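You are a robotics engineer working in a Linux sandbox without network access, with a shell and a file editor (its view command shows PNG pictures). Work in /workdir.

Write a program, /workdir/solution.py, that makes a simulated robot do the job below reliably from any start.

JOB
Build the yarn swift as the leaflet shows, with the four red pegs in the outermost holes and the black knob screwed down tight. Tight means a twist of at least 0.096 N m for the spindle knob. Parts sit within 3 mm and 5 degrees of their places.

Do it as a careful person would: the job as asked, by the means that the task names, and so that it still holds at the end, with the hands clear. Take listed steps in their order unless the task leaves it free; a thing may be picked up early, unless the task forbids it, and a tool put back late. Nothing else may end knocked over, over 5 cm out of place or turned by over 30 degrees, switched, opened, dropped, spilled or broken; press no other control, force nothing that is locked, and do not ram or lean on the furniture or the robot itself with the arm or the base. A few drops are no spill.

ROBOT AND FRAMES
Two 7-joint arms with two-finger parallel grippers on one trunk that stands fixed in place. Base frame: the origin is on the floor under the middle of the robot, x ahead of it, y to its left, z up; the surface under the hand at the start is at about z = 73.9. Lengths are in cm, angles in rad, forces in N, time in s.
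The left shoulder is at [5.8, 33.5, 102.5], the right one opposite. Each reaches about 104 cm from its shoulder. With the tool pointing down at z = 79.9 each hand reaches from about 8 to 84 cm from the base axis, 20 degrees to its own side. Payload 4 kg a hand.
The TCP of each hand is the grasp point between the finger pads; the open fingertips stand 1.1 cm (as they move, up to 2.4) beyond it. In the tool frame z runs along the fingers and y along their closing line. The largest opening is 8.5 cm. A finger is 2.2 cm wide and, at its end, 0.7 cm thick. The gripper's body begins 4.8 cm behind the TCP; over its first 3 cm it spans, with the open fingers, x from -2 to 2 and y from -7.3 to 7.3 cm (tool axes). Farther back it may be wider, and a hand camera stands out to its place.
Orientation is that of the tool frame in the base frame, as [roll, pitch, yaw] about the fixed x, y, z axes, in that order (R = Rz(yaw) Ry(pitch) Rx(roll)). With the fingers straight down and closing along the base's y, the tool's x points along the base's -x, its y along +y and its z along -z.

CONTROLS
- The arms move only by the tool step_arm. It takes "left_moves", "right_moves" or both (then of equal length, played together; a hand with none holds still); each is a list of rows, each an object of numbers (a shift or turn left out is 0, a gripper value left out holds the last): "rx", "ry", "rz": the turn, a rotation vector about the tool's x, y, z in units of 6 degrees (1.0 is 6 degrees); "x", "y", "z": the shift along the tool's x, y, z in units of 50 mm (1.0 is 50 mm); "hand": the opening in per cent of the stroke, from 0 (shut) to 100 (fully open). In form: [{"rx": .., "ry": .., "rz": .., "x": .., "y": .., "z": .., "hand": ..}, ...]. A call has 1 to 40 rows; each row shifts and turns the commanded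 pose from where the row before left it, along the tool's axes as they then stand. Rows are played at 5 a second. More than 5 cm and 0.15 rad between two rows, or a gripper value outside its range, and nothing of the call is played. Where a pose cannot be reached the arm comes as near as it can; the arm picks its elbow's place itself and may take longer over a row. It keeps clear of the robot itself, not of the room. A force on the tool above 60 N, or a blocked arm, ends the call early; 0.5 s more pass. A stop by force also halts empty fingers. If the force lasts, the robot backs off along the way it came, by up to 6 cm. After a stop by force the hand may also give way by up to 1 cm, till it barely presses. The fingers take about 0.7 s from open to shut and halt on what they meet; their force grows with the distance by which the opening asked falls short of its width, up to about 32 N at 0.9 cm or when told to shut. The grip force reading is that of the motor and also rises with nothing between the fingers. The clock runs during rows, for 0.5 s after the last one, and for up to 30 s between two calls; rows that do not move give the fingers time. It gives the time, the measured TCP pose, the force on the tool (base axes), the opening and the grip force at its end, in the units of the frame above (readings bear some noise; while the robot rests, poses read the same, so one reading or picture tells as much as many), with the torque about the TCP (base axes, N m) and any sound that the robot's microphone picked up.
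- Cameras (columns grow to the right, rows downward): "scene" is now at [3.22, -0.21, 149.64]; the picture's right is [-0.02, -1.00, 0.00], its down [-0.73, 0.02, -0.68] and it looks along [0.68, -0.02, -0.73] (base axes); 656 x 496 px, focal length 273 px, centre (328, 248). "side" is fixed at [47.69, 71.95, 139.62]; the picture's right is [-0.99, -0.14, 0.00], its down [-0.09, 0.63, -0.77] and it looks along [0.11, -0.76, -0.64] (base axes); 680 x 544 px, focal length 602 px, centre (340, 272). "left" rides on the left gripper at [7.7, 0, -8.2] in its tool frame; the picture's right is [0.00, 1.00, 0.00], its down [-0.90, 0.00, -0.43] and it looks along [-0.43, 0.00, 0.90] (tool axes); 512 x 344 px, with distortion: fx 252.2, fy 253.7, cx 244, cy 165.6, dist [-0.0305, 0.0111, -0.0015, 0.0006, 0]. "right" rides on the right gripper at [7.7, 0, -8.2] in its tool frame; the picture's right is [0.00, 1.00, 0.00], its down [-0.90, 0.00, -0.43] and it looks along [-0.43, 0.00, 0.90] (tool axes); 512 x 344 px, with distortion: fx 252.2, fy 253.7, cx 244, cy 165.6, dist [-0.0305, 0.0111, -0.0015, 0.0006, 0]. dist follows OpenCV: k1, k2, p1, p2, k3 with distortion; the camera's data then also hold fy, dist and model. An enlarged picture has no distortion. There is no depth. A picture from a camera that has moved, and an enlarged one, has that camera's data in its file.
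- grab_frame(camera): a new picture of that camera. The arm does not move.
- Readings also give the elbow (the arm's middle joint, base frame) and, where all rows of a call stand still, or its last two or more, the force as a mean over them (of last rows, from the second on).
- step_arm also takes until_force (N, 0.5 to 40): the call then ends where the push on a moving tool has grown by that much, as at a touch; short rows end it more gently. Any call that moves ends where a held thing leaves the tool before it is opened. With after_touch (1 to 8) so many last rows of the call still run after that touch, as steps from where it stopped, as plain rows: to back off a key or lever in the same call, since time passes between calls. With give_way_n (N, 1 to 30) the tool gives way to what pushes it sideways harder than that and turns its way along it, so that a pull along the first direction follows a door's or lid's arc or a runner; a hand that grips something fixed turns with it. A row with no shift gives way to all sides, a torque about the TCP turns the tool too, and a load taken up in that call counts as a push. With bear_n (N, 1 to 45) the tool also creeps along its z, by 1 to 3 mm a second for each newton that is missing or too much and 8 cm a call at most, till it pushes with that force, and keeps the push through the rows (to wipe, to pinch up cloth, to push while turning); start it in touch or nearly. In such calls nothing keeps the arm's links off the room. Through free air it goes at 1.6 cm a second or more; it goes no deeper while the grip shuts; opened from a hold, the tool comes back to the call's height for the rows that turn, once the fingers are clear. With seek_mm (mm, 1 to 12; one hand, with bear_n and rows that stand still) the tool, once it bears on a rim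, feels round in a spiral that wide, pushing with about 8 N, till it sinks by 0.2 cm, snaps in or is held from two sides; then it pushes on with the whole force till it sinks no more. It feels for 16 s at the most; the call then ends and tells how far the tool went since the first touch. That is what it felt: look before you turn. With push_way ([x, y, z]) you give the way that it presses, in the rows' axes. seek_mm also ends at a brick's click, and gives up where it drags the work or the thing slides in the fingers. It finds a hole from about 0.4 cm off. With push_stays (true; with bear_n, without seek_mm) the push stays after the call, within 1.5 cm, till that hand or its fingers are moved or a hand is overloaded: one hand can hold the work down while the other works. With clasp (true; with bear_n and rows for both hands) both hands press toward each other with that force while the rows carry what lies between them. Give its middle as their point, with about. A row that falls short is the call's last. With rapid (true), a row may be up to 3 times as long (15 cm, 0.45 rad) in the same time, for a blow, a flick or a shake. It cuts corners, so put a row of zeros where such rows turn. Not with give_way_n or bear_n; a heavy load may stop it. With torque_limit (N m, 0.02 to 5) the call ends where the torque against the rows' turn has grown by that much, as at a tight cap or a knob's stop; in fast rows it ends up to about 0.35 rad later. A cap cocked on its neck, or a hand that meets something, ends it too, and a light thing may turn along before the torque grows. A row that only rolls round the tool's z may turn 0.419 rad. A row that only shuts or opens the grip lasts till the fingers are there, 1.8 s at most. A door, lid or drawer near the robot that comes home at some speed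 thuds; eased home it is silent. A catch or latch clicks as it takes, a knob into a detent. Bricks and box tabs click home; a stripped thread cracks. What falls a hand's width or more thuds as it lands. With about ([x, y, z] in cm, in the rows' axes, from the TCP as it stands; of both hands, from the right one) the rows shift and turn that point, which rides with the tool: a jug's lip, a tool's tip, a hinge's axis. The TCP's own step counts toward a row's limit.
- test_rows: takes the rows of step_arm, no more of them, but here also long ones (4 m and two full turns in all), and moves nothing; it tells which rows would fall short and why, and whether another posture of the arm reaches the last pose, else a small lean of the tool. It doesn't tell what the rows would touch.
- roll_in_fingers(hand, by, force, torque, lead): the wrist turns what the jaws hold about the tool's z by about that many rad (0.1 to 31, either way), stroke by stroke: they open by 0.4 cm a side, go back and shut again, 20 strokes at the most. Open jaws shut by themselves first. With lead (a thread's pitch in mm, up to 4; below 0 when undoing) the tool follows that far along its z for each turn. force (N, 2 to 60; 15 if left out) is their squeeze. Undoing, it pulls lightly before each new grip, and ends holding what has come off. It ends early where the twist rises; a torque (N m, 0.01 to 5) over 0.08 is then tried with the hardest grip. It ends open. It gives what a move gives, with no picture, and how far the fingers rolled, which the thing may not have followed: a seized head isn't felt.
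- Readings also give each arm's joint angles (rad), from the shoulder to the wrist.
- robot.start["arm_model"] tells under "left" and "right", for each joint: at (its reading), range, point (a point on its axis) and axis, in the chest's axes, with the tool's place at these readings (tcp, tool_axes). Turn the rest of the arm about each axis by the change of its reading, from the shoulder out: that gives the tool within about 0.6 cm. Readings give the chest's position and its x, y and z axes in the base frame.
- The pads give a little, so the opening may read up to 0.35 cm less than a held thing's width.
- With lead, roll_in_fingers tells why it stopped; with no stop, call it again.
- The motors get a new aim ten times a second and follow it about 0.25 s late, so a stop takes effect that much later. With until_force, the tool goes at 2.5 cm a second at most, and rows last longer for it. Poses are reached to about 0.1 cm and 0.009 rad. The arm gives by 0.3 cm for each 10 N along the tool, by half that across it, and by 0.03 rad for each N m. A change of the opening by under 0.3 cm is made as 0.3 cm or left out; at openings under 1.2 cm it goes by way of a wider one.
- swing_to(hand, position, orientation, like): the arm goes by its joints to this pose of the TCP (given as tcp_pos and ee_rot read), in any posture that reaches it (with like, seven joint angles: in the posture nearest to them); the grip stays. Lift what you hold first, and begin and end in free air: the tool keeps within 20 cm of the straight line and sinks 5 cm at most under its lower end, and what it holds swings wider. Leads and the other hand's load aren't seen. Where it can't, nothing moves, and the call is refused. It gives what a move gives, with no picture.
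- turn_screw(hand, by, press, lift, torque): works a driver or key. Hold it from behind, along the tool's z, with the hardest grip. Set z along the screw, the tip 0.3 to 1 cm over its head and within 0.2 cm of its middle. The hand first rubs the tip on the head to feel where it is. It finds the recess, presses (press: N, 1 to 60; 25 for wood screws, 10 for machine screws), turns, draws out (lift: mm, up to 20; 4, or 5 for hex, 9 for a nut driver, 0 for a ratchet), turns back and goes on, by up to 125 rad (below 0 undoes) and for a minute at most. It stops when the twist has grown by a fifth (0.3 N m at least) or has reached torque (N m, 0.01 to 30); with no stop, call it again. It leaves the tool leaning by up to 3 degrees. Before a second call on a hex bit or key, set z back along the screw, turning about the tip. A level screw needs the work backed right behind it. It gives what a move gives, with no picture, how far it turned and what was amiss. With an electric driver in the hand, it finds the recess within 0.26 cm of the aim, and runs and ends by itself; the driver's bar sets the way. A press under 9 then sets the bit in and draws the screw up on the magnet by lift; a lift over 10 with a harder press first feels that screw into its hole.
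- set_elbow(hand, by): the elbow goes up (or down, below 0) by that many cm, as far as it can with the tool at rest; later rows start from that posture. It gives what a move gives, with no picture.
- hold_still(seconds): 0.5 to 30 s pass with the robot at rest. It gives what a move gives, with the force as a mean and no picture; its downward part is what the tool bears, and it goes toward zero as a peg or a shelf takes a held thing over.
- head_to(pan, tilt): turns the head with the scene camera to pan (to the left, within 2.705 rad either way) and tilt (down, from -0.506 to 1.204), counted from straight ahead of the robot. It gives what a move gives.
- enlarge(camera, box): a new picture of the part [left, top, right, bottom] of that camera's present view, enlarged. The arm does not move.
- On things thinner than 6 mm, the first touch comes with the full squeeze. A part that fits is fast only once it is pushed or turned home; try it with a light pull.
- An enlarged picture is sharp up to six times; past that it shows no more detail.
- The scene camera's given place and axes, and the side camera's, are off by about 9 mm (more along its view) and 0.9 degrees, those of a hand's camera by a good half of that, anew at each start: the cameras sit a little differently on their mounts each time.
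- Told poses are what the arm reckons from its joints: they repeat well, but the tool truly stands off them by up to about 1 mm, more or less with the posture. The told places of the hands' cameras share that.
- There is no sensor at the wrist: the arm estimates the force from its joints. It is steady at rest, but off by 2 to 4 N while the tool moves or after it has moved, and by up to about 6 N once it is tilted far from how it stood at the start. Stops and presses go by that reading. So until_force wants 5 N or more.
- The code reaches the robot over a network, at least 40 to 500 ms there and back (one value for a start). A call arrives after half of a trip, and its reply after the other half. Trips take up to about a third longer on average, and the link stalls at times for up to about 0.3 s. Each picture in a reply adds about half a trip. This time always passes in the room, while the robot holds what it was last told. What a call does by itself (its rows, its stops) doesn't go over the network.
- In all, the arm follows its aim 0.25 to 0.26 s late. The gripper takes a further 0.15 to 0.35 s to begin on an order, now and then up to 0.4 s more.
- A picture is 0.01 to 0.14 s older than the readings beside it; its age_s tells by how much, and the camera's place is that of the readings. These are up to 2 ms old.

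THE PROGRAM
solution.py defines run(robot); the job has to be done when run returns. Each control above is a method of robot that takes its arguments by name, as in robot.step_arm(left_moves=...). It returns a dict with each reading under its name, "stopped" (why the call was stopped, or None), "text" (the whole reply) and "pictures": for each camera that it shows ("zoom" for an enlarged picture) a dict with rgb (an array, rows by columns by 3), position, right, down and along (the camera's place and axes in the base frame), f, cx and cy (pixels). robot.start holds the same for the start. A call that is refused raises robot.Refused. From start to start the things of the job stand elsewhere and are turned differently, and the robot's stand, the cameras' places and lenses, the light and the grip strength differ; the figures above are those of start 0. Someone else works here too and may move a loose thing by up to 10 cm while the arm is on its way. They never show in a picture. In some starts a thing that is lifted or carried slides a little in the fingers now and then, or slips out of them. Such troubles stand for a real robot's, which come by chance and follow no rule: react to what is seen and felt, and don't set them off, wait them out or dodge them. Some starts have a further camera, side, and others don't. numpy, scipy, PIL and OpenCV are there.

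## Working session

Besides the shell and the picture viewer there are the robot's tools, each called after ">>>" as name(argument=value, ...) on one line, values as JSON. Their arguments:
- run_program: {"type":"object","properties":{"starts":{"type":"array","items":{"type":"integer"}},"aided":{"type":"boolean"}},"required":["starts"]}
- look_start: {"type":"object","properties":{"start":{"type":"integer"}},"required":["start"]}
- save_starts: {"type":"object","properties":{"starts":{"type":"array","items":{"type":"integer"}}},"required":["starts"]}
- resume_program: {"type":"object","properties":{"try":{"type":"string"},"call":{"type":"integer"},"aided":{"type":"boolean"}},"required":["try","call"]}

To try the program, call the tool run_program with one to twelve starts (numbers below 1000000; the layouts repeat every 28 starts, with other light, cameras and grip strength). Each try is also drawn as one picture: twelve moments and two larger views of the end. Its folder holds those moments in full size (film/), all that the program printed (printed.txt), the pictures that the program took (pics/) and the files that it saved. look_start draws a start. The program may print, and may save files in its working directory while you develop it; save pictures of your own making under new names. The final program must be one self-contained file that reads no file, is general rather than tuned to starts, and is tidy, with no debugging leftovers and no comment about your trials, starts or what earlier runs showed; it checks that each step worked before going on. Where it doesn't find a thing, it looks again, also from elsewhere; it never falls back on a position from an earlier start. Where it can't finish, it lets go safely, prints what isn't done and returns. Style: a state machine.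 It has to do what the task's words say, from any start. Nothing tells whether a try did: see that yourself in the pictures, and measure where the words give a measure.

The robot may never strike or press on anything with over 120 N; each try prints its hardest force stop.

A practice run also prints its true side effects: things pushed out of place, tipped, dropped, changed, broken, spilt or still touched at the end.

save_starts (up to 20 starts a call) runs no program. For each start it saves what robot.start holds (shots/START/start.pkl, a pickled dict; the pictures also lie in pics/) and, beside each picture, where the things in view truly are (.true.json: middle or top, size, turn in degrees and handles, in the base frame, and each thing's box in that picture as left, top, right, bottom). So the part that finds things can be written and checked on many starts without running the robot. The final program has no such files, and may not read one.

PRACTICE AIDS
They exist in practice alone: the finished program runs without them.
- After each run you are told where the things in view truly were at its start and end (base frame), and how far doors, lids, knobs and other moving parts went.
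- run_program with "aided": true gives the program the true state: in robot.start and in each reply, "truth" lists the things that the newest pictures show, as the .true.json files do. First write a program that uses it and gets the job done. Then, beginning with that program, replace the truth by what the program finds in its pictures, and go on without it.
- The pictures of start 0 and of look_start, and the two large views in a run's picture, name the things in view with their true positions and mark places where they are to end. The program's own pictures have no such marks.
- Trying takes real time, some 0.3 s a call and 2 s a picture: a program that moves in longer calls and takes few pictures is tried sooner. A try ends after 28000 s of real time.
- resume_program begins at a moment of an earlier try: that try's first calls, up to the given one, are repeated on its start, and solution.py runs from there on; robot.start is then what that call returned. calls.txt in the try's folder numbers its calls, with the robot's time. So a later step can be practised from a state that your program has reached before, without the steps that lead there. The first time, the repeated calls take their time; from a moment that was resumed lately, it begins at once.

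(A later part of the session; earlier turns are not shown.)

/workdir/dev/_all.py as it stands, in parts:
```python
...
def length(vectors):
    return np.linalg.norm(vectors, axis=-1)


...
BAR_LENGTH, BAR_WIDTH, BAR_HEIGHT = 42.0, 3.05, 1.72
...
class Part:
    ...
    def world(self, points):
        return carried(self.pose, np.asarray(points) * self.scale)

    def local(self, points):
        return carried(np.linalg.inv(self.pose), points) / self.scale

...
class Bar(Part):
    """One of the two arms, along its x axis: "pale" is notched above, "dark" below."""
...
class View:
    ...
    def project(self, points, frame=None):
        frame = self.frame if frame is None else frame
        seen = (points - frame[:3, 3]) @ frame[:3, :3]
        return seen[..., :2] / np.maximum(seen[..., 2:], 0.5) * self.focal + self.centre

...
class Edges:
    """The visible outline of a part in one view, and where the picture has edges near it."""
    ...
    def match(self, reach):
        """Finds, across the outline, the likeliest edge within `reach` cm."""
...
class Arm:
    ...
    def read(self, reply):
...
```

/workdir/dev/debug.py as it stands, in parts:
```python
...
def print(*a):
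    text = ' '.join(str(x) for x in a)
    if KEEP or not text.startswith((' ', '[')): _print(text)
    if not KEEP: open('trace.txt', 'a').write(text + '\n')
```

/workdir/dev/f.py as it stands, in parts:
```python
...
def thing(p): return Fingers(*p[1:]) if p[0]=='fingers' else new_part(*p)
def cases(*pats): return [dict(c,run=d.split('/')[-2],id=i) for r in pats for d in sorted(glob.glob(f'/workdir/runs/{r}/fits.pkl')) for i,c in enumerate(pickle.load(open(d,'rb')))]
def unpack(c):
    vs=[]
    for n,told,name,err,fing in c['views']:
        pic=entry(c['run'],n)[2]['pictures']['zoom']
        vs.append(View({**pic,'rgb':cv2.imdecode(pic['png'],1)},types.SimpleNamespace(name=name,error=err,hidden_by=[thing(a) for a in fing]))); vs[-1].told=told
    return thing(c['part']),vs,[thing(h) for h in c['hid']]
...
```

View /workdir/dev/m.png

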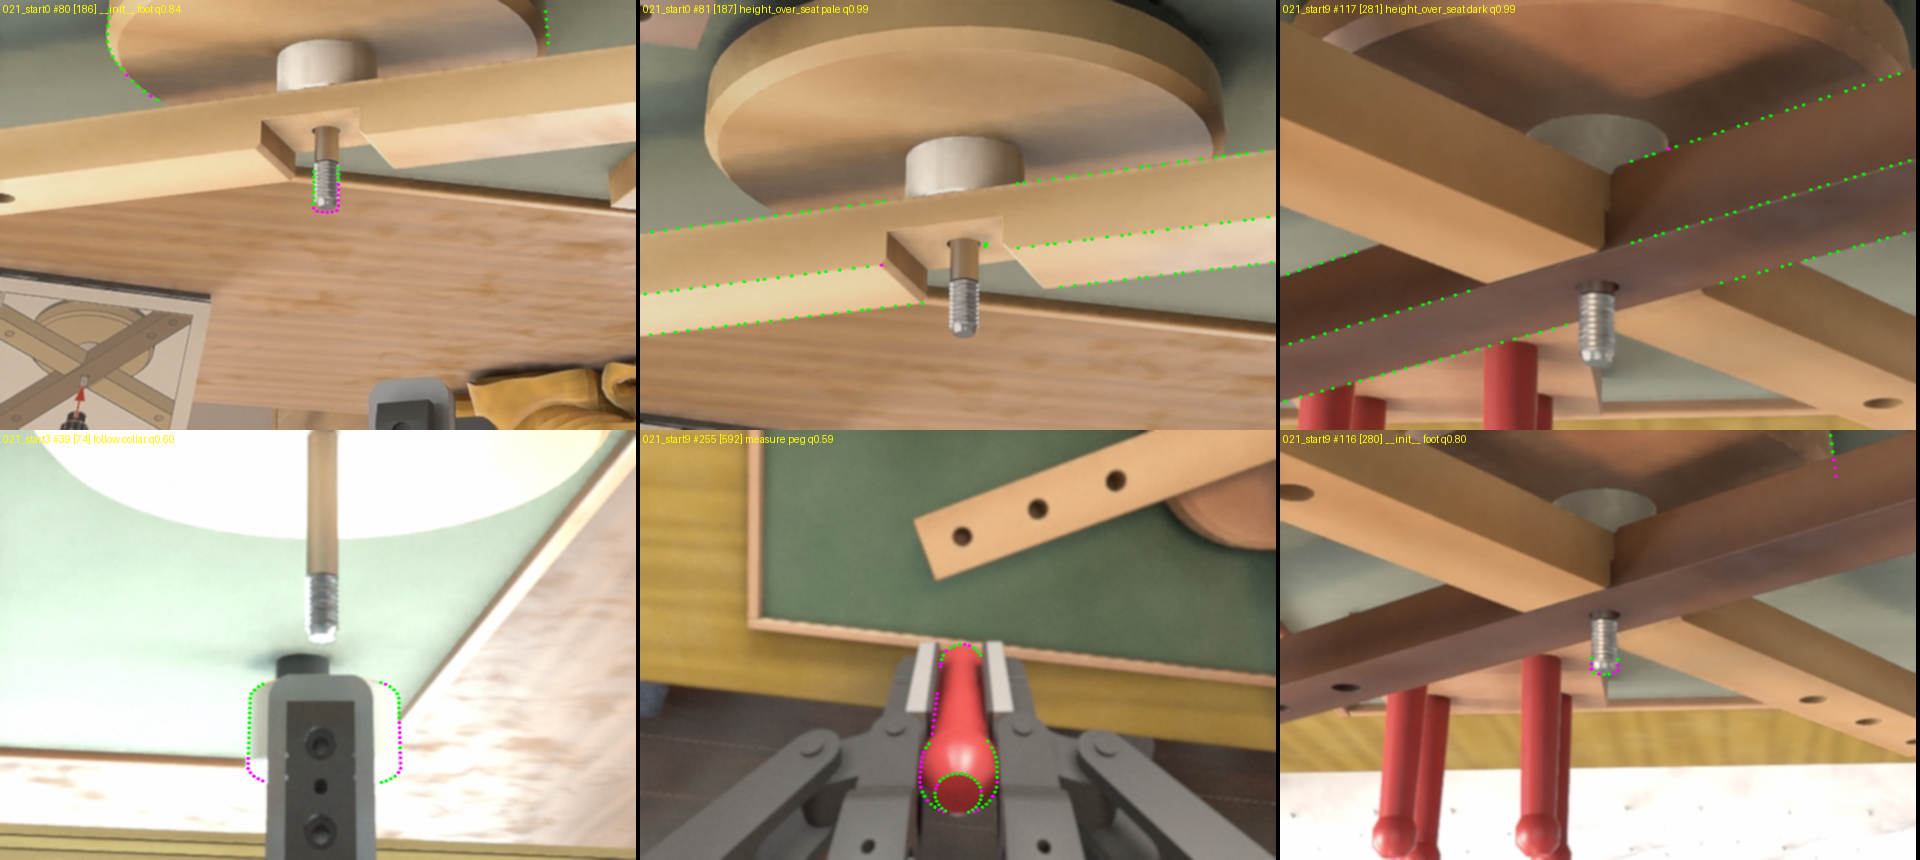

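```bash
cd /workdir && cat > dev/resid.py <<'E'
exec(open('/workdir/dev/f.py').read()); import collections
C=cases(sys.argv[1]); R=collections.defaultdict(list)
for c in C:
    if c['q']<0.55 or c['who'] not in('measure','height_over_seat','sight','__init__','follow') or (c['who']=='follow' and c['id']%3): continue
    if c['part'][0] not in sys.argv[2:]: continue
    p,vs,hid=unpack(c); r=thing(c['res']); v=vs[0 if r.kind=='foot' else -1]
    E=Edges(r,v,hid)
    if len(E.points)<5: continue
    E.match(0.12); off=((E.targets-E.pixels)*E.normals).sum(1)*E.grain
    side='side' if c['who'] in('height_over_seat','__init__','follow') else c['who']
    if isinstance(r,Bar):
        for pt,o,f,n,px in zip(E.points,off,E.found,E.normals,E.pixels):
            eye=r.local(v.eye)
            if abs(abs(pt[1])-BAR_WIDTH/2)<1e-6: key=('near' if pt[1]*eye[1]>0 and abs(eye[1])>3 else 'far')+('top' if pt[2]>1 else 'bot'); ctr=np.r_[pt[0],0,BAR_HEIGHT]
            elif abs(abs(pt[0])-21)<1e-6: key='end'+('top' if pt[2]>1 else 'bot'); ctr=np.r_[0,pt[1],BAR_HEIGHT]
            else: key='bore' if abs(pt[0])<2 else 'hole'; ctr=min([*Bar.holes,np.r_[0,0,pt[2]]],key=lambda h:length(h-pt))
            R[r.kind,side,key].append(o*np.sign(n@(px-v.project(r.world(ctr)))) if f else np.nan)
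    else:
        for pt,o,f in zip(E.points,off,E.found): R[r.kind,side,(round(pt[2]*4)/4 if r.kind!='peg' or not 1.4<pt[2]<6.9 else round(pt[2]),)].append(o if f else np.nan)
last=None
for k in sorted(R):
    v=np.array(R[k])
    if len(v)<15: continue
    if k[:2]!=last: print('\n',*k[:2],end=': '); last=k[:2]
    print(f'{k[2] if isinstance(k[2],str) else k[2][0]}:{100*np.nanmedian(v):+.1f}({100*np.mean(abs(v-np.nanmedian(v))<0.04):.0f}%)',end=' ')
E
python3 dev/resid.py '021_*' peg foot knob collar pale dark 2>&1 | grep -v Warn
```

```text
 collar measure: 0.0:+0.2(95%) 1.5:+0.6(94%) 
 collar side: 0.0:+0.1(95%) 0.25:+0.5(99%) 0.5:+0.5(96%) 0.75:+0.4(93%) 1.0:+0.3(95%) 1.25:+0.2(90%) 1.5:-0.0(93%) 
 collar sight: 0.0:+0.2(100%) 0.25:-0.3(100%) 0.5:-1.0(95%) 0.75:-0.7(100%) 1.0:-0.2(100%) 1.25:+0.2(100%) 1.5:+0.5(99%) 
 dark measure: bore:+0.4(92%) endtop:+0.6(84%) fartop:-0.5(82%) hole:+0.3(99%) 
 dark side: bore:-0.1(90%) endbot:+0.5(93%) endtop:+0.6(93%) fartop:+0.1(97%) hole:-0.1(97%) nearbot:-0.5(98%) neartop:+0.3(95%) 
 dark sight: bore:-0.5(100%) fartop:+0.2(99%) 
 foot measure: 0.5:-1.0(93%) 1.75:+0.0(97%) 
 foot side: 0.5:-0.3(98%) 0.75:+1.3(93%) 1.0:+2.7(88%) 1.25:+2.1(75%) 1.5:-0.1(50%) 1.75:+1.5(94%) 2.0:+0.9(89%) 2.25:-0.2(95%) 5.0:+0.5(96%) 5.25:+0.2(87%) 5.5:-0.0(69%) 5.75:-0.4(58%) 6.0:+0.4(71%) 6.25:-1.6(62%) 6.5:-0.8(64%) 6.75:-1.5(60%) 7.0:-2.7(53%) 
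 foot sight: 1.75:-0.0(95%) 
 knob measure: 0.0:+0.4(87%) 1.5:-0.9(60%) 2.5:+0.8(64%) 3.0:-0.1(94%) 
 knob side: 0.0:+0.5(86%) 0.25:+0.5(99%) 0.5:+0.2(100%) 0.75:-0.1(98%) 1.0:-0.1(90%) 1.5:+1.9(76%) 1.75:+2.0(92%) 2.0:+1.8(88%) 2.25:+1.9(84%) 2.5:+1.3(70%) 2.75:+2.4(74%) 3.0:+1.0(86%) 
 knob sight: 1.5:-0.5(58%) 2.5:+0.1(64%) 
 pale measure: bore:-0.6(99%) endtop:+0.5(100%) fartop:+0.2(100%) hole:-0.7(99%) 
 pale side: bore:-0.3(83%) endbot:+0.1(99%) endtop:+0.2(95%) fartop:-0.1(96%) hole:-0.1(100%) nearbot:-0.3(98%) neartop:+0.1(96%) 
 pale sight: bore:-1.1(100%) fartop:+0.1(100%) 
 peg measure: 1.25:+0.1(90%) 2:-1.4(73%) 4:+4.1(29%) 5:+6.1(38%) 6:-1.3(66%) 7:+0.7(89%) 7.5:+1.7(89%) 7.75:-0.5(87%) 8.0:+0.2(80%) 8.25:+0.5(64%) 8.5:+0.5(88%) 
 peg side: 0.0:-0.4(60%) 0.25:-0.2(88%) 0.5:-0.1(91%) 0.75:-0.1(93%) 1.0:-0.4(88%) 1.25:-0.3(92%) 1.5:-1.0(100%) 2:-0.1(96%) 3:-0.0(90%) 4:-0.2(99%) 5:-0.3(94%) 6:-0.8(97%) 7:-0.8(96%) 7.25:-1.1(94%) 7.5:+0.1(92%) 7.75:+0.3(91%) 8.0:+0.6(89%) 8.25:+0.5(92%) 8.5:-0.2(94%) 
 peg sight: 1:+0.2(83%) 1.25:-0.0(89%) 2:+0.7(89%) 3:+0.6(91%) 4:+0.3(94%) 5:-0.2(98%) 6:-0.3(97%) 7:-0.2(100%) 7.5:+0.8(95%) 7.75:+0.6(94%) 8.0:+0.7(96%) 8.25:+0.3(99%) 8.5:+1.5(93%) 
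```

```bash
cd /workdir && wc -l src/*.py && cat src/a_geom.py src/b_parts.py
```

```text
  114 src/a_geom.py
  219 src/b_parts.py
  188 src/c_fit.py
   44 src/d_calib.py
  214 src/e_find.py
  115 src/f_arm.py
  134 src/g_plan.py
  119 src/h_scene.py
  459 src/i_job.py
 1606 total
"""Builds the yarn swift: collar, pale arm, dark arm, knob, then the four pegs.

The head camera finds the parts; the hand cameras, calibrated on the arms of
the kit, measure them closely by fitting their outlines to the pictures.  Each
pick and each placement is planned for reach and clearance and then checked.
Lengths are in cm and angles in rad; a pose is a 4 x 4 matrix in the base frame.
"""
import copy
import enum
import itertools
from typing import NamedTuple

import cv2
import numpy as np
from scipy.spatial import ConvexHull
from scipy.spatial.transform import Rotation

DEG = np.pi / 180
UP = np.array([0.0, 0.0, 1.0])


class Setback(Exception):
    """A step did not work; the robot looks round anew and takes it up again."""


# ---------------------------------------------------------------- geometry

def turn(vector):
    return Rotation.from_rotvec(vector).as_matrix()


def turn_vector(axes):
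    return Rotation.from_matrix(axes).as_rotvec()


def pose(place=(0, 0, 0), axes=np.eye(3)):
    matrix = np.eye(4)
    matrix[:3, :3], matrix[:3, 3] = axes, place
    return matrix


def carried(matrix, points):
    return np.asarray(points) @ matrix[:3, :3].T + matrix[:3, 3]


def seen_from(frame, placed):
    return np.linalg.inv(frame) @ placed


def level(angle):
    return np.array([np.cos(angle), np.sin(angle), 0.0])


def bearing(vector):
    return np.arctan2(vector[1], vector[0])


def nearest(angle, to, period=2 * np.pi):
    return to + (angle - to + period / 2) % period - period / 2


def length(vectors):
    return np.linalg.norm(vectors, axis=-1)


def line(start, end, spacing):
    return np.linspace(start, end, int(length(np.subtract(end, start)) / spacing) + 2)


def around(point, reach):
    return point + reach * np.vstack([np.eye(3), -np.eye(3)])


def ring(radius, height, count=48):
    angles = np.arange(count) * 2 * np.pi / count
    return np.c_[radius * np.cos(angles), radius * np.sin(angles), np.full(count, height)]


def tool_axes(heading, lean):
    """Fingers down, the camera looking toward `heading`; `lean` swings the fingertips that way."""
    return turn(UP * heading) @ turn([0, np.pi - lean, 0])


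class Solid:
    """A convex body, given by its corners."""

    def __init__(self, corners):
        self.corners = np.asarray(corners, float)
        self.planes = np.unique(ConvexHull(self.corners).equations.round(6), axis=0)

    def blocks(self, eye, points, margin=0.0, beyond=1.0):
        """Which lines of sight from the eye to the points pass through the body."""
        outside = self.planes[:, :3] @ eye + self.planes[:, 3] - margin
        rate = (points - eye) @ self.planes[:, :3].T
        crossing = -outside / np.where(abs(rate) < 1e-9, 1e-9, rate)
        enters = np.where(rate < -1e-9, crossing, 0).max(1)
        leaves = np.where(rate < -1e-9, beyond, crossing).min(1)
        return enters < leaves


def solve(errors, spread, start=None, rounds=3):
    """Robust least squares: `errors` come in units of their noise, `spread` is each unknown's prior."""
    spread = np.asarray(spread, float)
    unknowns = np.zeros(len(spread)) if start is None else np.array(start, float)
    free = np.flatnonzero(spread)
    for _ in range(rounds):
        error, weight = errors(unknowns)
        steps = np.eye(len(spread))[free] * 1e-4
        slopes = np.array([errors(unknowns + step)[0] - error for step in steps]) / 1e-4
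        weighted = slopes * weight / (1 + error ** 2)
        prior = spread[free] ** -2
        unknowns[free] -= np.linalg.solve(weighted @ slopes.T + np.diag(prior),
                                          weighted @ error + prior * unknowns[free])
    return unknowns


# ---------------------------------------------------------------- the kit, at its nominal size

BAR_LENGTH, BAR_WIDTH, BAR_HEIGHT = 42.0, 3.05, 1.72
HOLE_PLACES, HOLE_RADIUS, BORE_RADIUS, NOTCH = (11.46, 15.28, 19.1), 0.508, 0.468, 1.6
FOOT_RADIUS, FOOT_HEIGHT, SPINDLE_TOP = 7.17, 2.26, 6.98
COLLAR_HEIGHT, KNOB_HEIGHT, PEG_HEIGHT, TENON = 1.52, 2.89, 8.56, 1.23

# Turned parts: convex pieces, each a list of (radius, height) from the bottom up.
PROFILES = {
    "foot": [[(FOOT_RADIUS, 0.58), (FOOT_RADIUS, 1.86), (6.8, FOOT_HEIGHT)],
             [(0.38, FOOT_HEIGHT), (0.38, SPINDLE_TOP)]],
    "collar": [[(1.585, 0), (1.63, 0.05), (1.63, 1.47), (1.585, COLLAR_HEIGHT)]],
    "knob": [[(1.04, 0), (1.04, 1.53)], [(1.58, 1.53), (1.58, 2.6), (1.31, KNOB_HEIGHT)]],
    "peg": [[(0.35, 0), (0.48, 0.15), (0.48, TENON)], [(0.868, TENON), (0.727, 7.2)],
            [(0.727, 7.2), (0.895, 7.62), (0.858, 8.16), (0.49, PEG_HEIGHT)]],
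    "stand": [[(3.1, -0.2), (3.1, TENON)]],  # a peg's share of the block that it comes in
}


class Part:
    """One thing of the kit; its origin is the middle of its underside."""

    def __init__(self, kind, placed, scale):
        self.kind, self.pose, self.scale = kind, placed, scale
        self.quality = 0.0

    @property
    def place(self):
        return self.pose[:3, 3]

    @property
    def axis(self):
        return self.pose[:3, 2]

    @property
    def middle(self):
        return self.world(UP * self.height / 2)

    @property
    def upright(self):
        return self.axis[2] > 0.99

    @property
    def shape(self):
        """Points all over its outside."""
        return self.world(self.skin)

    def at(self, placed):
        twin = copy.copy(self)
        twin.pose = placed
        return twin

    def world(self, points):
        return carried(self.pose, np.asarray(points) * self.scale)

    def local(self, points):
        return carried(np.linalg.inv(self.pose), points) / self.scale

    def moved(self, shift=(0, 0, 0), spin=np.eye(3), about=np.zeros(3)):
        return self.at(pose(about + shift - spin @ about, spin) @ self.pose)

    def hides(self, eye, points):
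        eye, points = self.local(eye), self.local(points)
        return np.any([solid.blocks(eye, points, 0.15) for solid in self.solids], axis=0)


class Turned(Part):
    """The foot, the collar, the knob or a peg."""
    SOLIDS = {kind: [Solid(np.vstack([ring(*point) for point in piece])) for piece in pieces]
              for kind, pieces in PROFILES.items()}

    def __init__(self, kind, placed, scale):
        super().__init__(kind, placed, scale)
        self.solids, self.height = self.SOLIDS[kind], PROFILES[kind][-1][-1][1]
        rings = [ring(radius, height, 8 + int(5 * radius)) for piece in PROFILES[kind]
                 for lower, upper in zip(piece, piece[1:]) for radius, height in line(lower, upper, 1.5)]
        self.skin = self.focus = np.vstack([np.zeros(3), *rings])

    def columns(self):
        """What it takes up, seen from above: rows of two end points, a radius and the height of the top."""
        return [[*self.world(UP * piece[0][1])[:2], *self.world(UP * piece[-1][1])[:2],
                 max(piece)[0] * self.scale, self.world(solid.corners)[:, 2].max()]
                for piece, solid in zip(PROFILES[self.kind], self.solids)]

    def headings(self):
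        """The headings with which a hand can hold it, its axis lying flat between the pads."""
        if abs(self.axis[2]) > 0.99:
            return np.arange(36) * 10 * DEG
        return bearing(self.axis) + np.array([0, np.pi])

    def outline(self, view):
        """Points on the edges that the view should show, and the edges' directions."""
        eye = self.local(view.eye)
        points, tangents = [], []
        for solid in self.solids:
            pixels = view.project(self.world(solid.corners)).astype(np.float32)
            order = cv2.convexHull(pixels, returnPoints=False).ravel()
            order = np.r_[order, order[0]]
            run = np.r_[0, np.cumsum(length(np.diff(pixels[order], axis=0)))]
            marks = np.linspace(0, run[-1], int(np.clip(run[-1] / 4, 24, 140)), endpoint=False)
            side = np.searchsorted(run, marks, "right") - 1
            first, step = solid.corners[order[side]], np.diff(solid.corners[order], axis=0)[side]
            rim = first + step * ((marks - run[side]) / np.diff(run)[side])[:, None]
            free = np.ones(len(rim), bool)
            for other in self.solids:
                if other is not solid:
                    free &= ~other.blocks(eye, rim, 0.02, beyond=9.0)
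            points.append(rim[free])
            tangents.append(step[free])
        if self.kind == "collar" and not 0 < eye[2] < COLLAR_HEIGHT:
            bore = ring(BORE_RADIUS, COLLAR_HEIGHT - 0.05 if eye[2] > 0 else 0.05, 36)
            points.append(bore)
            tangents.append(np.cross(UP, bore))
        if self.kind == "peg" and eye[2] - PEG_HEIGHT > 0.4 * length(eye[:2]):
            crown = ring(0.49, PEG_HEIGHT, 30)
            points.append(crown)
            tangents.append(np.cross(UP, crown))
        return np.vstack(points), np.vstack(tangents)


class Bar(Part):
    """One of the two arms, along its x axis: "pale" is notched above, "dark" below."""
    height = BAR_HEIGHT
    solids = [Solid(list(itertools.product((-BAR_LENGTH / 2, BAR_LENGTH / 2),
                                           (-BAR_WIDTH / 2, BAR_WIDTH / 2), (0, BAR_HEIGHT))))]
    holes = np.array([(side * x, 0, BAR_HEIGHT) for side in (-1, 1) for x in HOLE_PLACES])
    skin = np.vstack([line(corner, corner * (-1, 1, 1), 1.0) for corner in solids[0].corners[:4]])
    focus = solids[0].corners * (0.15, 1, 1)

    @property
    def heading(self):
        return bearing(self.pose[:3, 0])

    def columns(self):
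        stops = self.world(line((0.5 - BAR_LENGTH / 2, 0, BAR_HEIGHT), (BAR_LENGTH / 2 - 0.5, 0, BAR_HEIGHT), 15))
        return [[*start[:2], *end[:2], BAR_WIDTH / 2 * self.scale, max(start[2], end[2])]
                for start, end in zip(stops, stops[1:])]

    def headings(self):
        return self.heading + np.array([0, np.pi])

    def outline(self, view):
        eye = self.local(view.eye)
        x, y = BAR_LENGTH / 2, BAR_WIDTH / 2
        faces = [((end * x, 0.2 - y), (end * x, y - 0.2), end * eye[0] - x) for end in (-1, 1)]
        faces += [((end * (NOTCH + 0.3), side * y), (end * (x - 0.2), side * y), side * eye[1] - y)
                  for end in (-1, 1) for side in (-1, 1)]
        edges = [ring(HOLE_RADIUS, 0) + hole for hole in self.holes]
        if self.kind == "dark" or abs(eye[0]) < 1.3 * eye[2]:
            edges.append(ring(BORE_RADIUS, BAR_HEIGHT / 2 if self.kind == "pale" else BAR_HEIGHT))
        on_rings = sum(map(len, edges))
        for start, end, before in faces:  # of a face seen at a grazing angle, either edge may show
            heights = (0, BAR_HEIGHT) if before > 0.15 * eye[2] else (BAR_HEIGHT,) * int(before < 0.025 * eye[2])
            edges += [line((*start, height), (*end, height), 0.2) for height in heights]
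        points, tangents = np.vstack(edges), np.vstack([np.gradient(edge, axis=0) for edge in edges])
        pixels_apart = np.where(np.arange(1, len(points)) < on_rings, 2.5, 10)
        run = np.cumsum(length(np.diff(view.project(self.world(points)), axis=0)) / pixels_apart)
        spaced = np.flatnonzero(np.diff(run // 1)) + 1
        return points[spaced], tangents[spaced]


def new_part(kind, placed, scale):
    return (Turned if kind in PROFILES else Bar)(kind, placed, scale)


# ---------------------------------------------------------------- the gripper

WIDE_OPEN = 8.5
PAD = 1.1  # half the width of a finger

# For each kind: the height at which it is held, its width there, and how far the fingertips go past that.
GRIPS = {"foot": (5.0, 0.76, 2.0), "collar": (0.76, 3.26, 0.5), "knob": (2.07, 3.16, 0.7), "peg": (4.4, 1.6, 2.0),
         "pale": (0.86, BAR_WIDTH, 0.5), "dark": (0.86, BAR_WIDTH, 0.5)}
BAR_GRIP = 3.3  # an arm is held this far from its middle, so that the camera sees the spindle's hole


def fingertip(opening):
    """How far the fingertips stand beyond the TCP."""
    return np.sqrt(5.715 ** 2 - ((opening - 1.25) / 2) ** 2) - 3.315


def gripper_pieces(opening):
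    """Half of the hand as prisms along the tool's x: (x from, x to, outline in y and z)."""
    pad, tip = opening / 2, fingertip(opening)
    return [
        (-PAD, PAD, [(pad, tip - 3.75), (pad, tip), (pad + 0.75, tip), (pad + 0.75, tip - 3.75)]),
        (-0.8, 0.8, [(pad + 0.7, tip - 4), (pad + 0.7, tip - 0.6), (pad + 1.4, tip - 0.6),
                     (pad + 1.7, tip - 4)]),
        (-1.5, 1.5, [(pad + 0.3, tip - 5.6), (pad + 0.3, tip - 3.6), (pad + 1.8, tip - 3.6),
                     (pad + 3.1, tip - 4.3), (7.0, -6.6), (7.0, -8)]),
        (-2.0, 2.0, [(0, -8), (0, -4.8), (3.8, -4.8), (3.8, -8)]),
        (-3.8, 3.8, [(0, -15), (0, -7.5), (3.8, -7.5), (3.8, -15)]),
        (-5.6, -3.0, [(0, -12.3), (0, -8.5), (1.5, -8.5), (1.5, -12.3)]),
        (6.5, 10.1, [(0, -11.7), (0, -8), (1.5, -8), (1.5, -11.7)]),
        (-4.6, 8.1, [(0, -24), (0, -13.8), (5, -13.8), (5, -24)]),
    ]


def gripper_skin(opening):
    """Points all over the hand, in the tool's frame."""
    return np.array([(x, side * y, z) for back, front, outline in gripper_pieces(opening) for side in (-1, 1)
                     for start, end in zip(outline, outline[1:] + outline[:1])
                     for y, z in line(start, end, 1.6)[1:] if z > -18
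                     for x in np.linspace(back, front, int((front - back) / 1.6) + 2)])


class Fingers:
    """The fingers and palm of a hand, as something that stands in a camera's way."""

    def __init__(self, tool, opening):
        self.to_tool = np.linalg.inv(tool)
        self.solids = [Solid([(x, side * y, z) for x in (back, front) for y, z in outline])
                       for back, front, outline in gripper_pieces(opening)[:5] for side in (-1, 1)]

    def hides(self, eye, points):
        eye, points = carried(self.to_tool, eye), carried(self.to_tool, points)
        return np.any([solid.blocks(eye, points, 0.06) for solid in self.solids], axis=0)
```

```bash
cd /workdir && cat src/c_fit.py src/d_calib.py
```

```text
# ---------------------------------------------------------------- pictures and outline fitting

class View:
    """A picture without distortion, with its camera and what stands in its way."""

    def __init__(self, picture, camera):
        axes = np.c_[picture["right"], picture["down"], picture["along"]]
        self.told = pose(picture["position"], Rotation.from_matrix(axes).as_matrix())
        self.focal, self.centre = picture["f"], np.array([picture["cx"], picture["cy"]])
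        self.rgb = np.sqrt(cv2.GaussianBlur(picture["rgb"].astype(np.float32) ** 2, (0, 0), 0.8))
        self.size = np.array(self.rgb.shape[1::-1])
        self.camera, self.hidden_by = camera, camera.hidden_by

    @property
    def frame(self):
        return self.told @ self.camera.error

    @property
    def eye(self):
        return self.frame[:3, 3]

    def depth(self, points):
        return (points - self.eye) @ self.frame[:3, 2]

    def project(self, points, frame=None):
        frame = self.frame if frame is None else frame
        seen = (points - frame[:3, 3]) @ frame[:3, :3]
        return seen[..., :2] / np.maximum(seen[..., 2:], 0.5) * self.focal + self.centre

    def on_plane(self, pixels, height):
        flat = (np.asarray(pixels, float) - self.centre) / self.focal
        rays = flat @ self.frame[:3, :2].T + self.frame[:3, 2]
        return self.eye + rays * (height - self.eye[2]) / np.minimum(rays[..., 2:], -1e-3)

    def sample(self, pixels, image=None):
        return cv2.remap(self.rgb if image is None else image, pixels.astype(np.float32), None,
                         cv2.INTER_LINEAR, borderMode=cv2.BORDER_REPLICATE)

    def shows(self, points, hidden_by=()):
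        pixels = self.project(points)
        shown = (self.depth(points) > 3) & np.all((pixels > 3) & (pixels < self.size - 4), axis=1)
        for thing in (*self.hidden_by, *hidden_by):
            if shown.any():
                shown[shown] = ~thing.hides(self.eye, points[shown])
        return shown


class Camera:
    """A camera of the robot; `error` is how it truly sits against its told pose."""

    def __init__(self, robot, name):
        self.robot, self.name = robot, name
        self.error, self.hidden_by = np.eye(4), []
        self.lens = View(robot.start["pictures"][name], self)
        self.told = self.lens.told

    def look(self, points=None):
        """A new view: the whole, or enlarged to show these points."""
        size = self.lens.size
        corner, span = np.zeros(2), size
        if points is not None:
            pixels = np.clip(self.lens.project(points, self.told @ self.error), 0, size)
            span = size * np.clip(1.25 * max(np.ptp(pixels, axis=0) / size) + 0.04, 1 / 6, 1)
            corner = np.clip((pixels.min(0) + pixels.max(0) - span) / 2, 0, size - span)
        box = [int(edge) for edge in (*corner, *(corner + span))]
        view = View(self.robot.enlarge(camera=self.name, box=box)["pictures"]["zoom"], self)
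        self.told = view.told
        return view


class Edges:
    """The visible outline of a part in one view, and where the picture has edges near it."""
    CONTRAST = 1.5  # grey levels a pixel

    def __init__(self, part, view, hidden_by):
        points, tangents = part.outline(view)
        shown = view.shows(part.world(points), hidden_by)
        self.view, self.points = view, points[shown]
        self.world = part.world(self.points)
        self.pixels = view.project(self.world)
        along = view.project(part.world(self.points + 0.01 * tangents[shown])) - self.pixels
        self.normals = along[:, ::-1] * (1, -1) / np.maximum(length(along), 1e-9)[:, None]
        self.grain = view.depth(self.world) / view.focal  # cm a pixel
        self.noise = np.maximum(0.5, (0.04 if part.kind == "knob" else 0.02) / self.grain)

    def support(self, motions, trials, coarseness):
        """How well each trial, a mix of the outline's motions, lays it on edges of the right direction."""
        shrink = float(min(1, np.median(self.grain) / coarseness))
        image = cv2.resize(self.view.rgb, None, fx=shrink, fy=shrink, interpolation=cv2.INTER_AREA)
        du, dv = np.gradient(image, axis=1), np.gradient(image, axis=0)
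        uu, uv, vv = (du * du).sum(2), (du * dv).sum(2), (dv * dv).sum(2)
        whole = uu + vv + 4 * self.CONTRAST ** 2
        shares = [(c * c * uu + 2 * c * s * uv + s * s * vv) / whole for c, s, _ in ring(1, 0, 24)[:12]]
        maps = np.array([cv2.GaussianBlur(np.pad(share ** 4, 1), (0, 0), 0.8) for share in shares])
        bins = np.rint(np.arctan2(*self.normals.T[::-1]) * 12 / np.pi).astype(int) % 12
        total, stride = np.zeros(len(trials)), len(bins) // 100 + 1
        for index in range(0, len(bins), stride):
            pixels = self.view.project(self.world[index] + trials @ motions[:, index])
            u, v = np.clip((pixels + 0.5) * shrink + 1, 0, np.array(image.shape[1::-1]) + 1).astype(int).T
            total += maps[bins[index], v, u]
        return total * stride

    def match(self, reach):
        """Finds, across the outline, the likeliest edge within `reach` cm."""
        width = np.maximum(reach / self.grain, 3 * self.noise + 0.5)
        steps = np.arange(-int(width.max()) - 2, int(width.max()) + 3)
        spots = self.pixels[:, None] + steps[:, None] * self.normals[:, None]
        sideways = self.normals[:, None, ::-1] * (1.5, -1.5)
        left, right = self.view.sample(spots + sideways), self.view.sample(spots - sideways)
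        light = (left ** 2 + right ** 2 + self.view.sample(spots) ** 2) / 3  # a lens blurs light, not grey levels
        across = length(np.gradient(light, axis=1)) / np.sqrt(4 * light.mean((1, 2)) + 1)[:, None]
        peak = (across[:, 1:-1] > across[:, :-2]) & (across[:, 1:-1] >= across[:, 2:])
        peak &= (across > np.maximum(self.CONTRAST, length(left - right) / 2))[:, 1:-1]
        merit = peak * np.sqrt(across[:, 1:-1]) * np.maximum(0, 1.2 - (steps[1:-1] / width[:, None]) ** 2)
        rows, best = np.arange(len(merit)), merit.argmax(1) + 1
        before, top, after = (across[rows, best + k] for k in (-1, 0, 1))
        offset = steps[best] + 0.5 * (after - before) / np.maximum(2 * top - before - after, 1e-6)
        self.found = merit.max(1) > 0
        self.targets = self.pixels + np.where(self.found, offset, 0)[:, None] * self.normals
        return self

    def errors(self, part):
        miss = self.view.project(part.world(self.points)) - self.targets
        return (miss * self.normals).sum(1) / self.noise


def likely_changes(outlines, moved, spread, count):
    """Searches a grid over all that `spread` allows for the few best changes of pose."""
    motions = [np.array([moved(step).world(edges.points) - edges.world for step in np.diag(spread) * 1e-3]) * 1e3
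               for edges in outlines]
    across = np.hstack([((edges.view.project(edges.world + motion * 1e-3) - edges.pixels) * edges.normals).sum(2)
                        * edges.grain * 1e3 for edges, motion in zip(outlines, motions)])
    sizes, ways = np.linalg.eigh(across @ across.T / across.shape[1])
    sizes = np.sqrt(np.maximum(sizes, 1e-12))
    coarseness = max(0.04, 0.7 * np.median(outlines[0].grain))
    while np.prod(2 * (2.5 * sizes // coarseness) + 1) > 30000:
        coarseness *= 1.15
    grid = np.stack(np.meshgrid(*[np.arange(-n, n + 1) for n in 2.5 * sizes // coarseness]), -1).reshape(-1, 6)
    grid = grid[length(grid * coarseness / sizes) < 2.7]
    trials = (grid * coarseness / sizes) @ ways.T
    score = sum(edges.support(motion, trials, coarseness * 1.2) for edges, motion in zip(outlines, motions))
    best = []
    while len(best) < count and score.max() > 0:
        best.append(trials[score.argmax()] * spread)
        score[length(grid - grid[score.argmax()]) < 2.5] = 0
    return best


def fit(part, views, shift, tilt=(0, 0, 0), axes=np.eye(3), about=None, hidden_by=(), tries=3):
    """The part, moved so that its outline lies on the views' edges; the share that does is its quality.

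    `shift` and `tilt` tell how far it may be off along and about `axes`, which stand at `about`.
    """
    about = part.middle if about is None else about
    spread = np.r_[shift, tilt]

    def moved(change):
        return part.moved(axes @ change[:3], turn(axes @ change[3:]), about)

    def outlines(change):
        every = [Edges(moved(change), view, hidden_by) for view in views]
        return [edges for edges in every if len(edges.points) >= 12]

    def refined(change):
        for width in (0.2, 0.14, 0.1, 0.06, 0.06):
            matches = [edges.match(width) for edges in outlines(change)]
            if not matches:
                return 0.0, change
            found, ease = np.concatenate([edges.found for edges in matches]), width / 0.06

            def errors(trial):
                there = moved(trial)
                return np.concatenate([edges.errors(there) for edges in matches]) / ease, found * 0.2 * ease ** 2

            change = solve(errors, spread, change, rounds=2)
        return np.mean(found / (1 + (errors(change)[0] / 2) ** 4)), change

    def merit(outcome):
        return outcome[0] - 0.01 * np.sum((outcome[1] / np.maximum(spread, 1e-9)) ** 2)

    first = outlines(np.zeros(6))
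    starts = [np.zeros(6)] + (likely_changes(first, moved, spread, tries) if first and tries else [])
    quality, change = max(map(refined, starts), key=merit)
    result = moved(change)
    result.quality = float(quality)
    return result


# ---------------------------------------------------------------- calibration

def calibrate_hand(camera, seen, bar):
    """Sets the camera's error so that the edges seen in its views agree on the bar.

    Returns the bar with its true scale; its quality is the worst view's agreement.
    """
    found = np.concatenate([edges.found for edges in seen])

    def adjusted(change):
        camera.error = pose(change[:3], turn(change[3:6]))
        there = bar.moved(change[6:9], turn(UP * change[9]), bar.place)
        there.scale = bar.scale * (1 + change[10])
        return there

    change = np.zeros(11)
    for ease in (60, 20, 6, 2):
        def errors(trial):
            there = adjusted(trial)
            return np.concatenate([edges.errors(there) for edges in seen]) / ease, found * 0.04 * ease ** 2

        change = solve(errors, [0.4, 0.4, 0.8] + [0.5 * DEG] * 3 + [2, 2, 2, 3 * DEG, 0.04], change)
    result = adjusted(change)
    result.quality = float(min(np.mean(abs(edges.errors(result)[edges.found]) < 4) for edges in seen))
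    return result


def calibrate_head(view, sightings, bars):
    """Sets the camera's error so that the bars, as it saw them, come to lie where the hands measured them."""
    pixels = view.project(np.vstack([sighting.world(Bar.holes) for sighting in sightings]))
    holes = np.vstack([bar.world(Bar.holes * np.sign(np.cos(bar.heading - sighting.heading) * np.r_[1, 0, 0] + UP))
                       for bar, sighting in zip(bars, sightings)])

    def errors(change):
        frame = view.told @ pose(change[:3], turn(change[3:]))
        miss = (view.project(holes, frame) - pixels) * view.depth(holes)[:, None] / view.focal
        return miss.ravel() / ease, ease ** 2 * 30

    change = None
    for ease in (3, 0.3):
        change = solve(errors, [0.6, 0.6, 1.2] + [0.6 * DEG] * 3, change)
    view.camera.error = pose(change[:3], turn(change[3:]))
```

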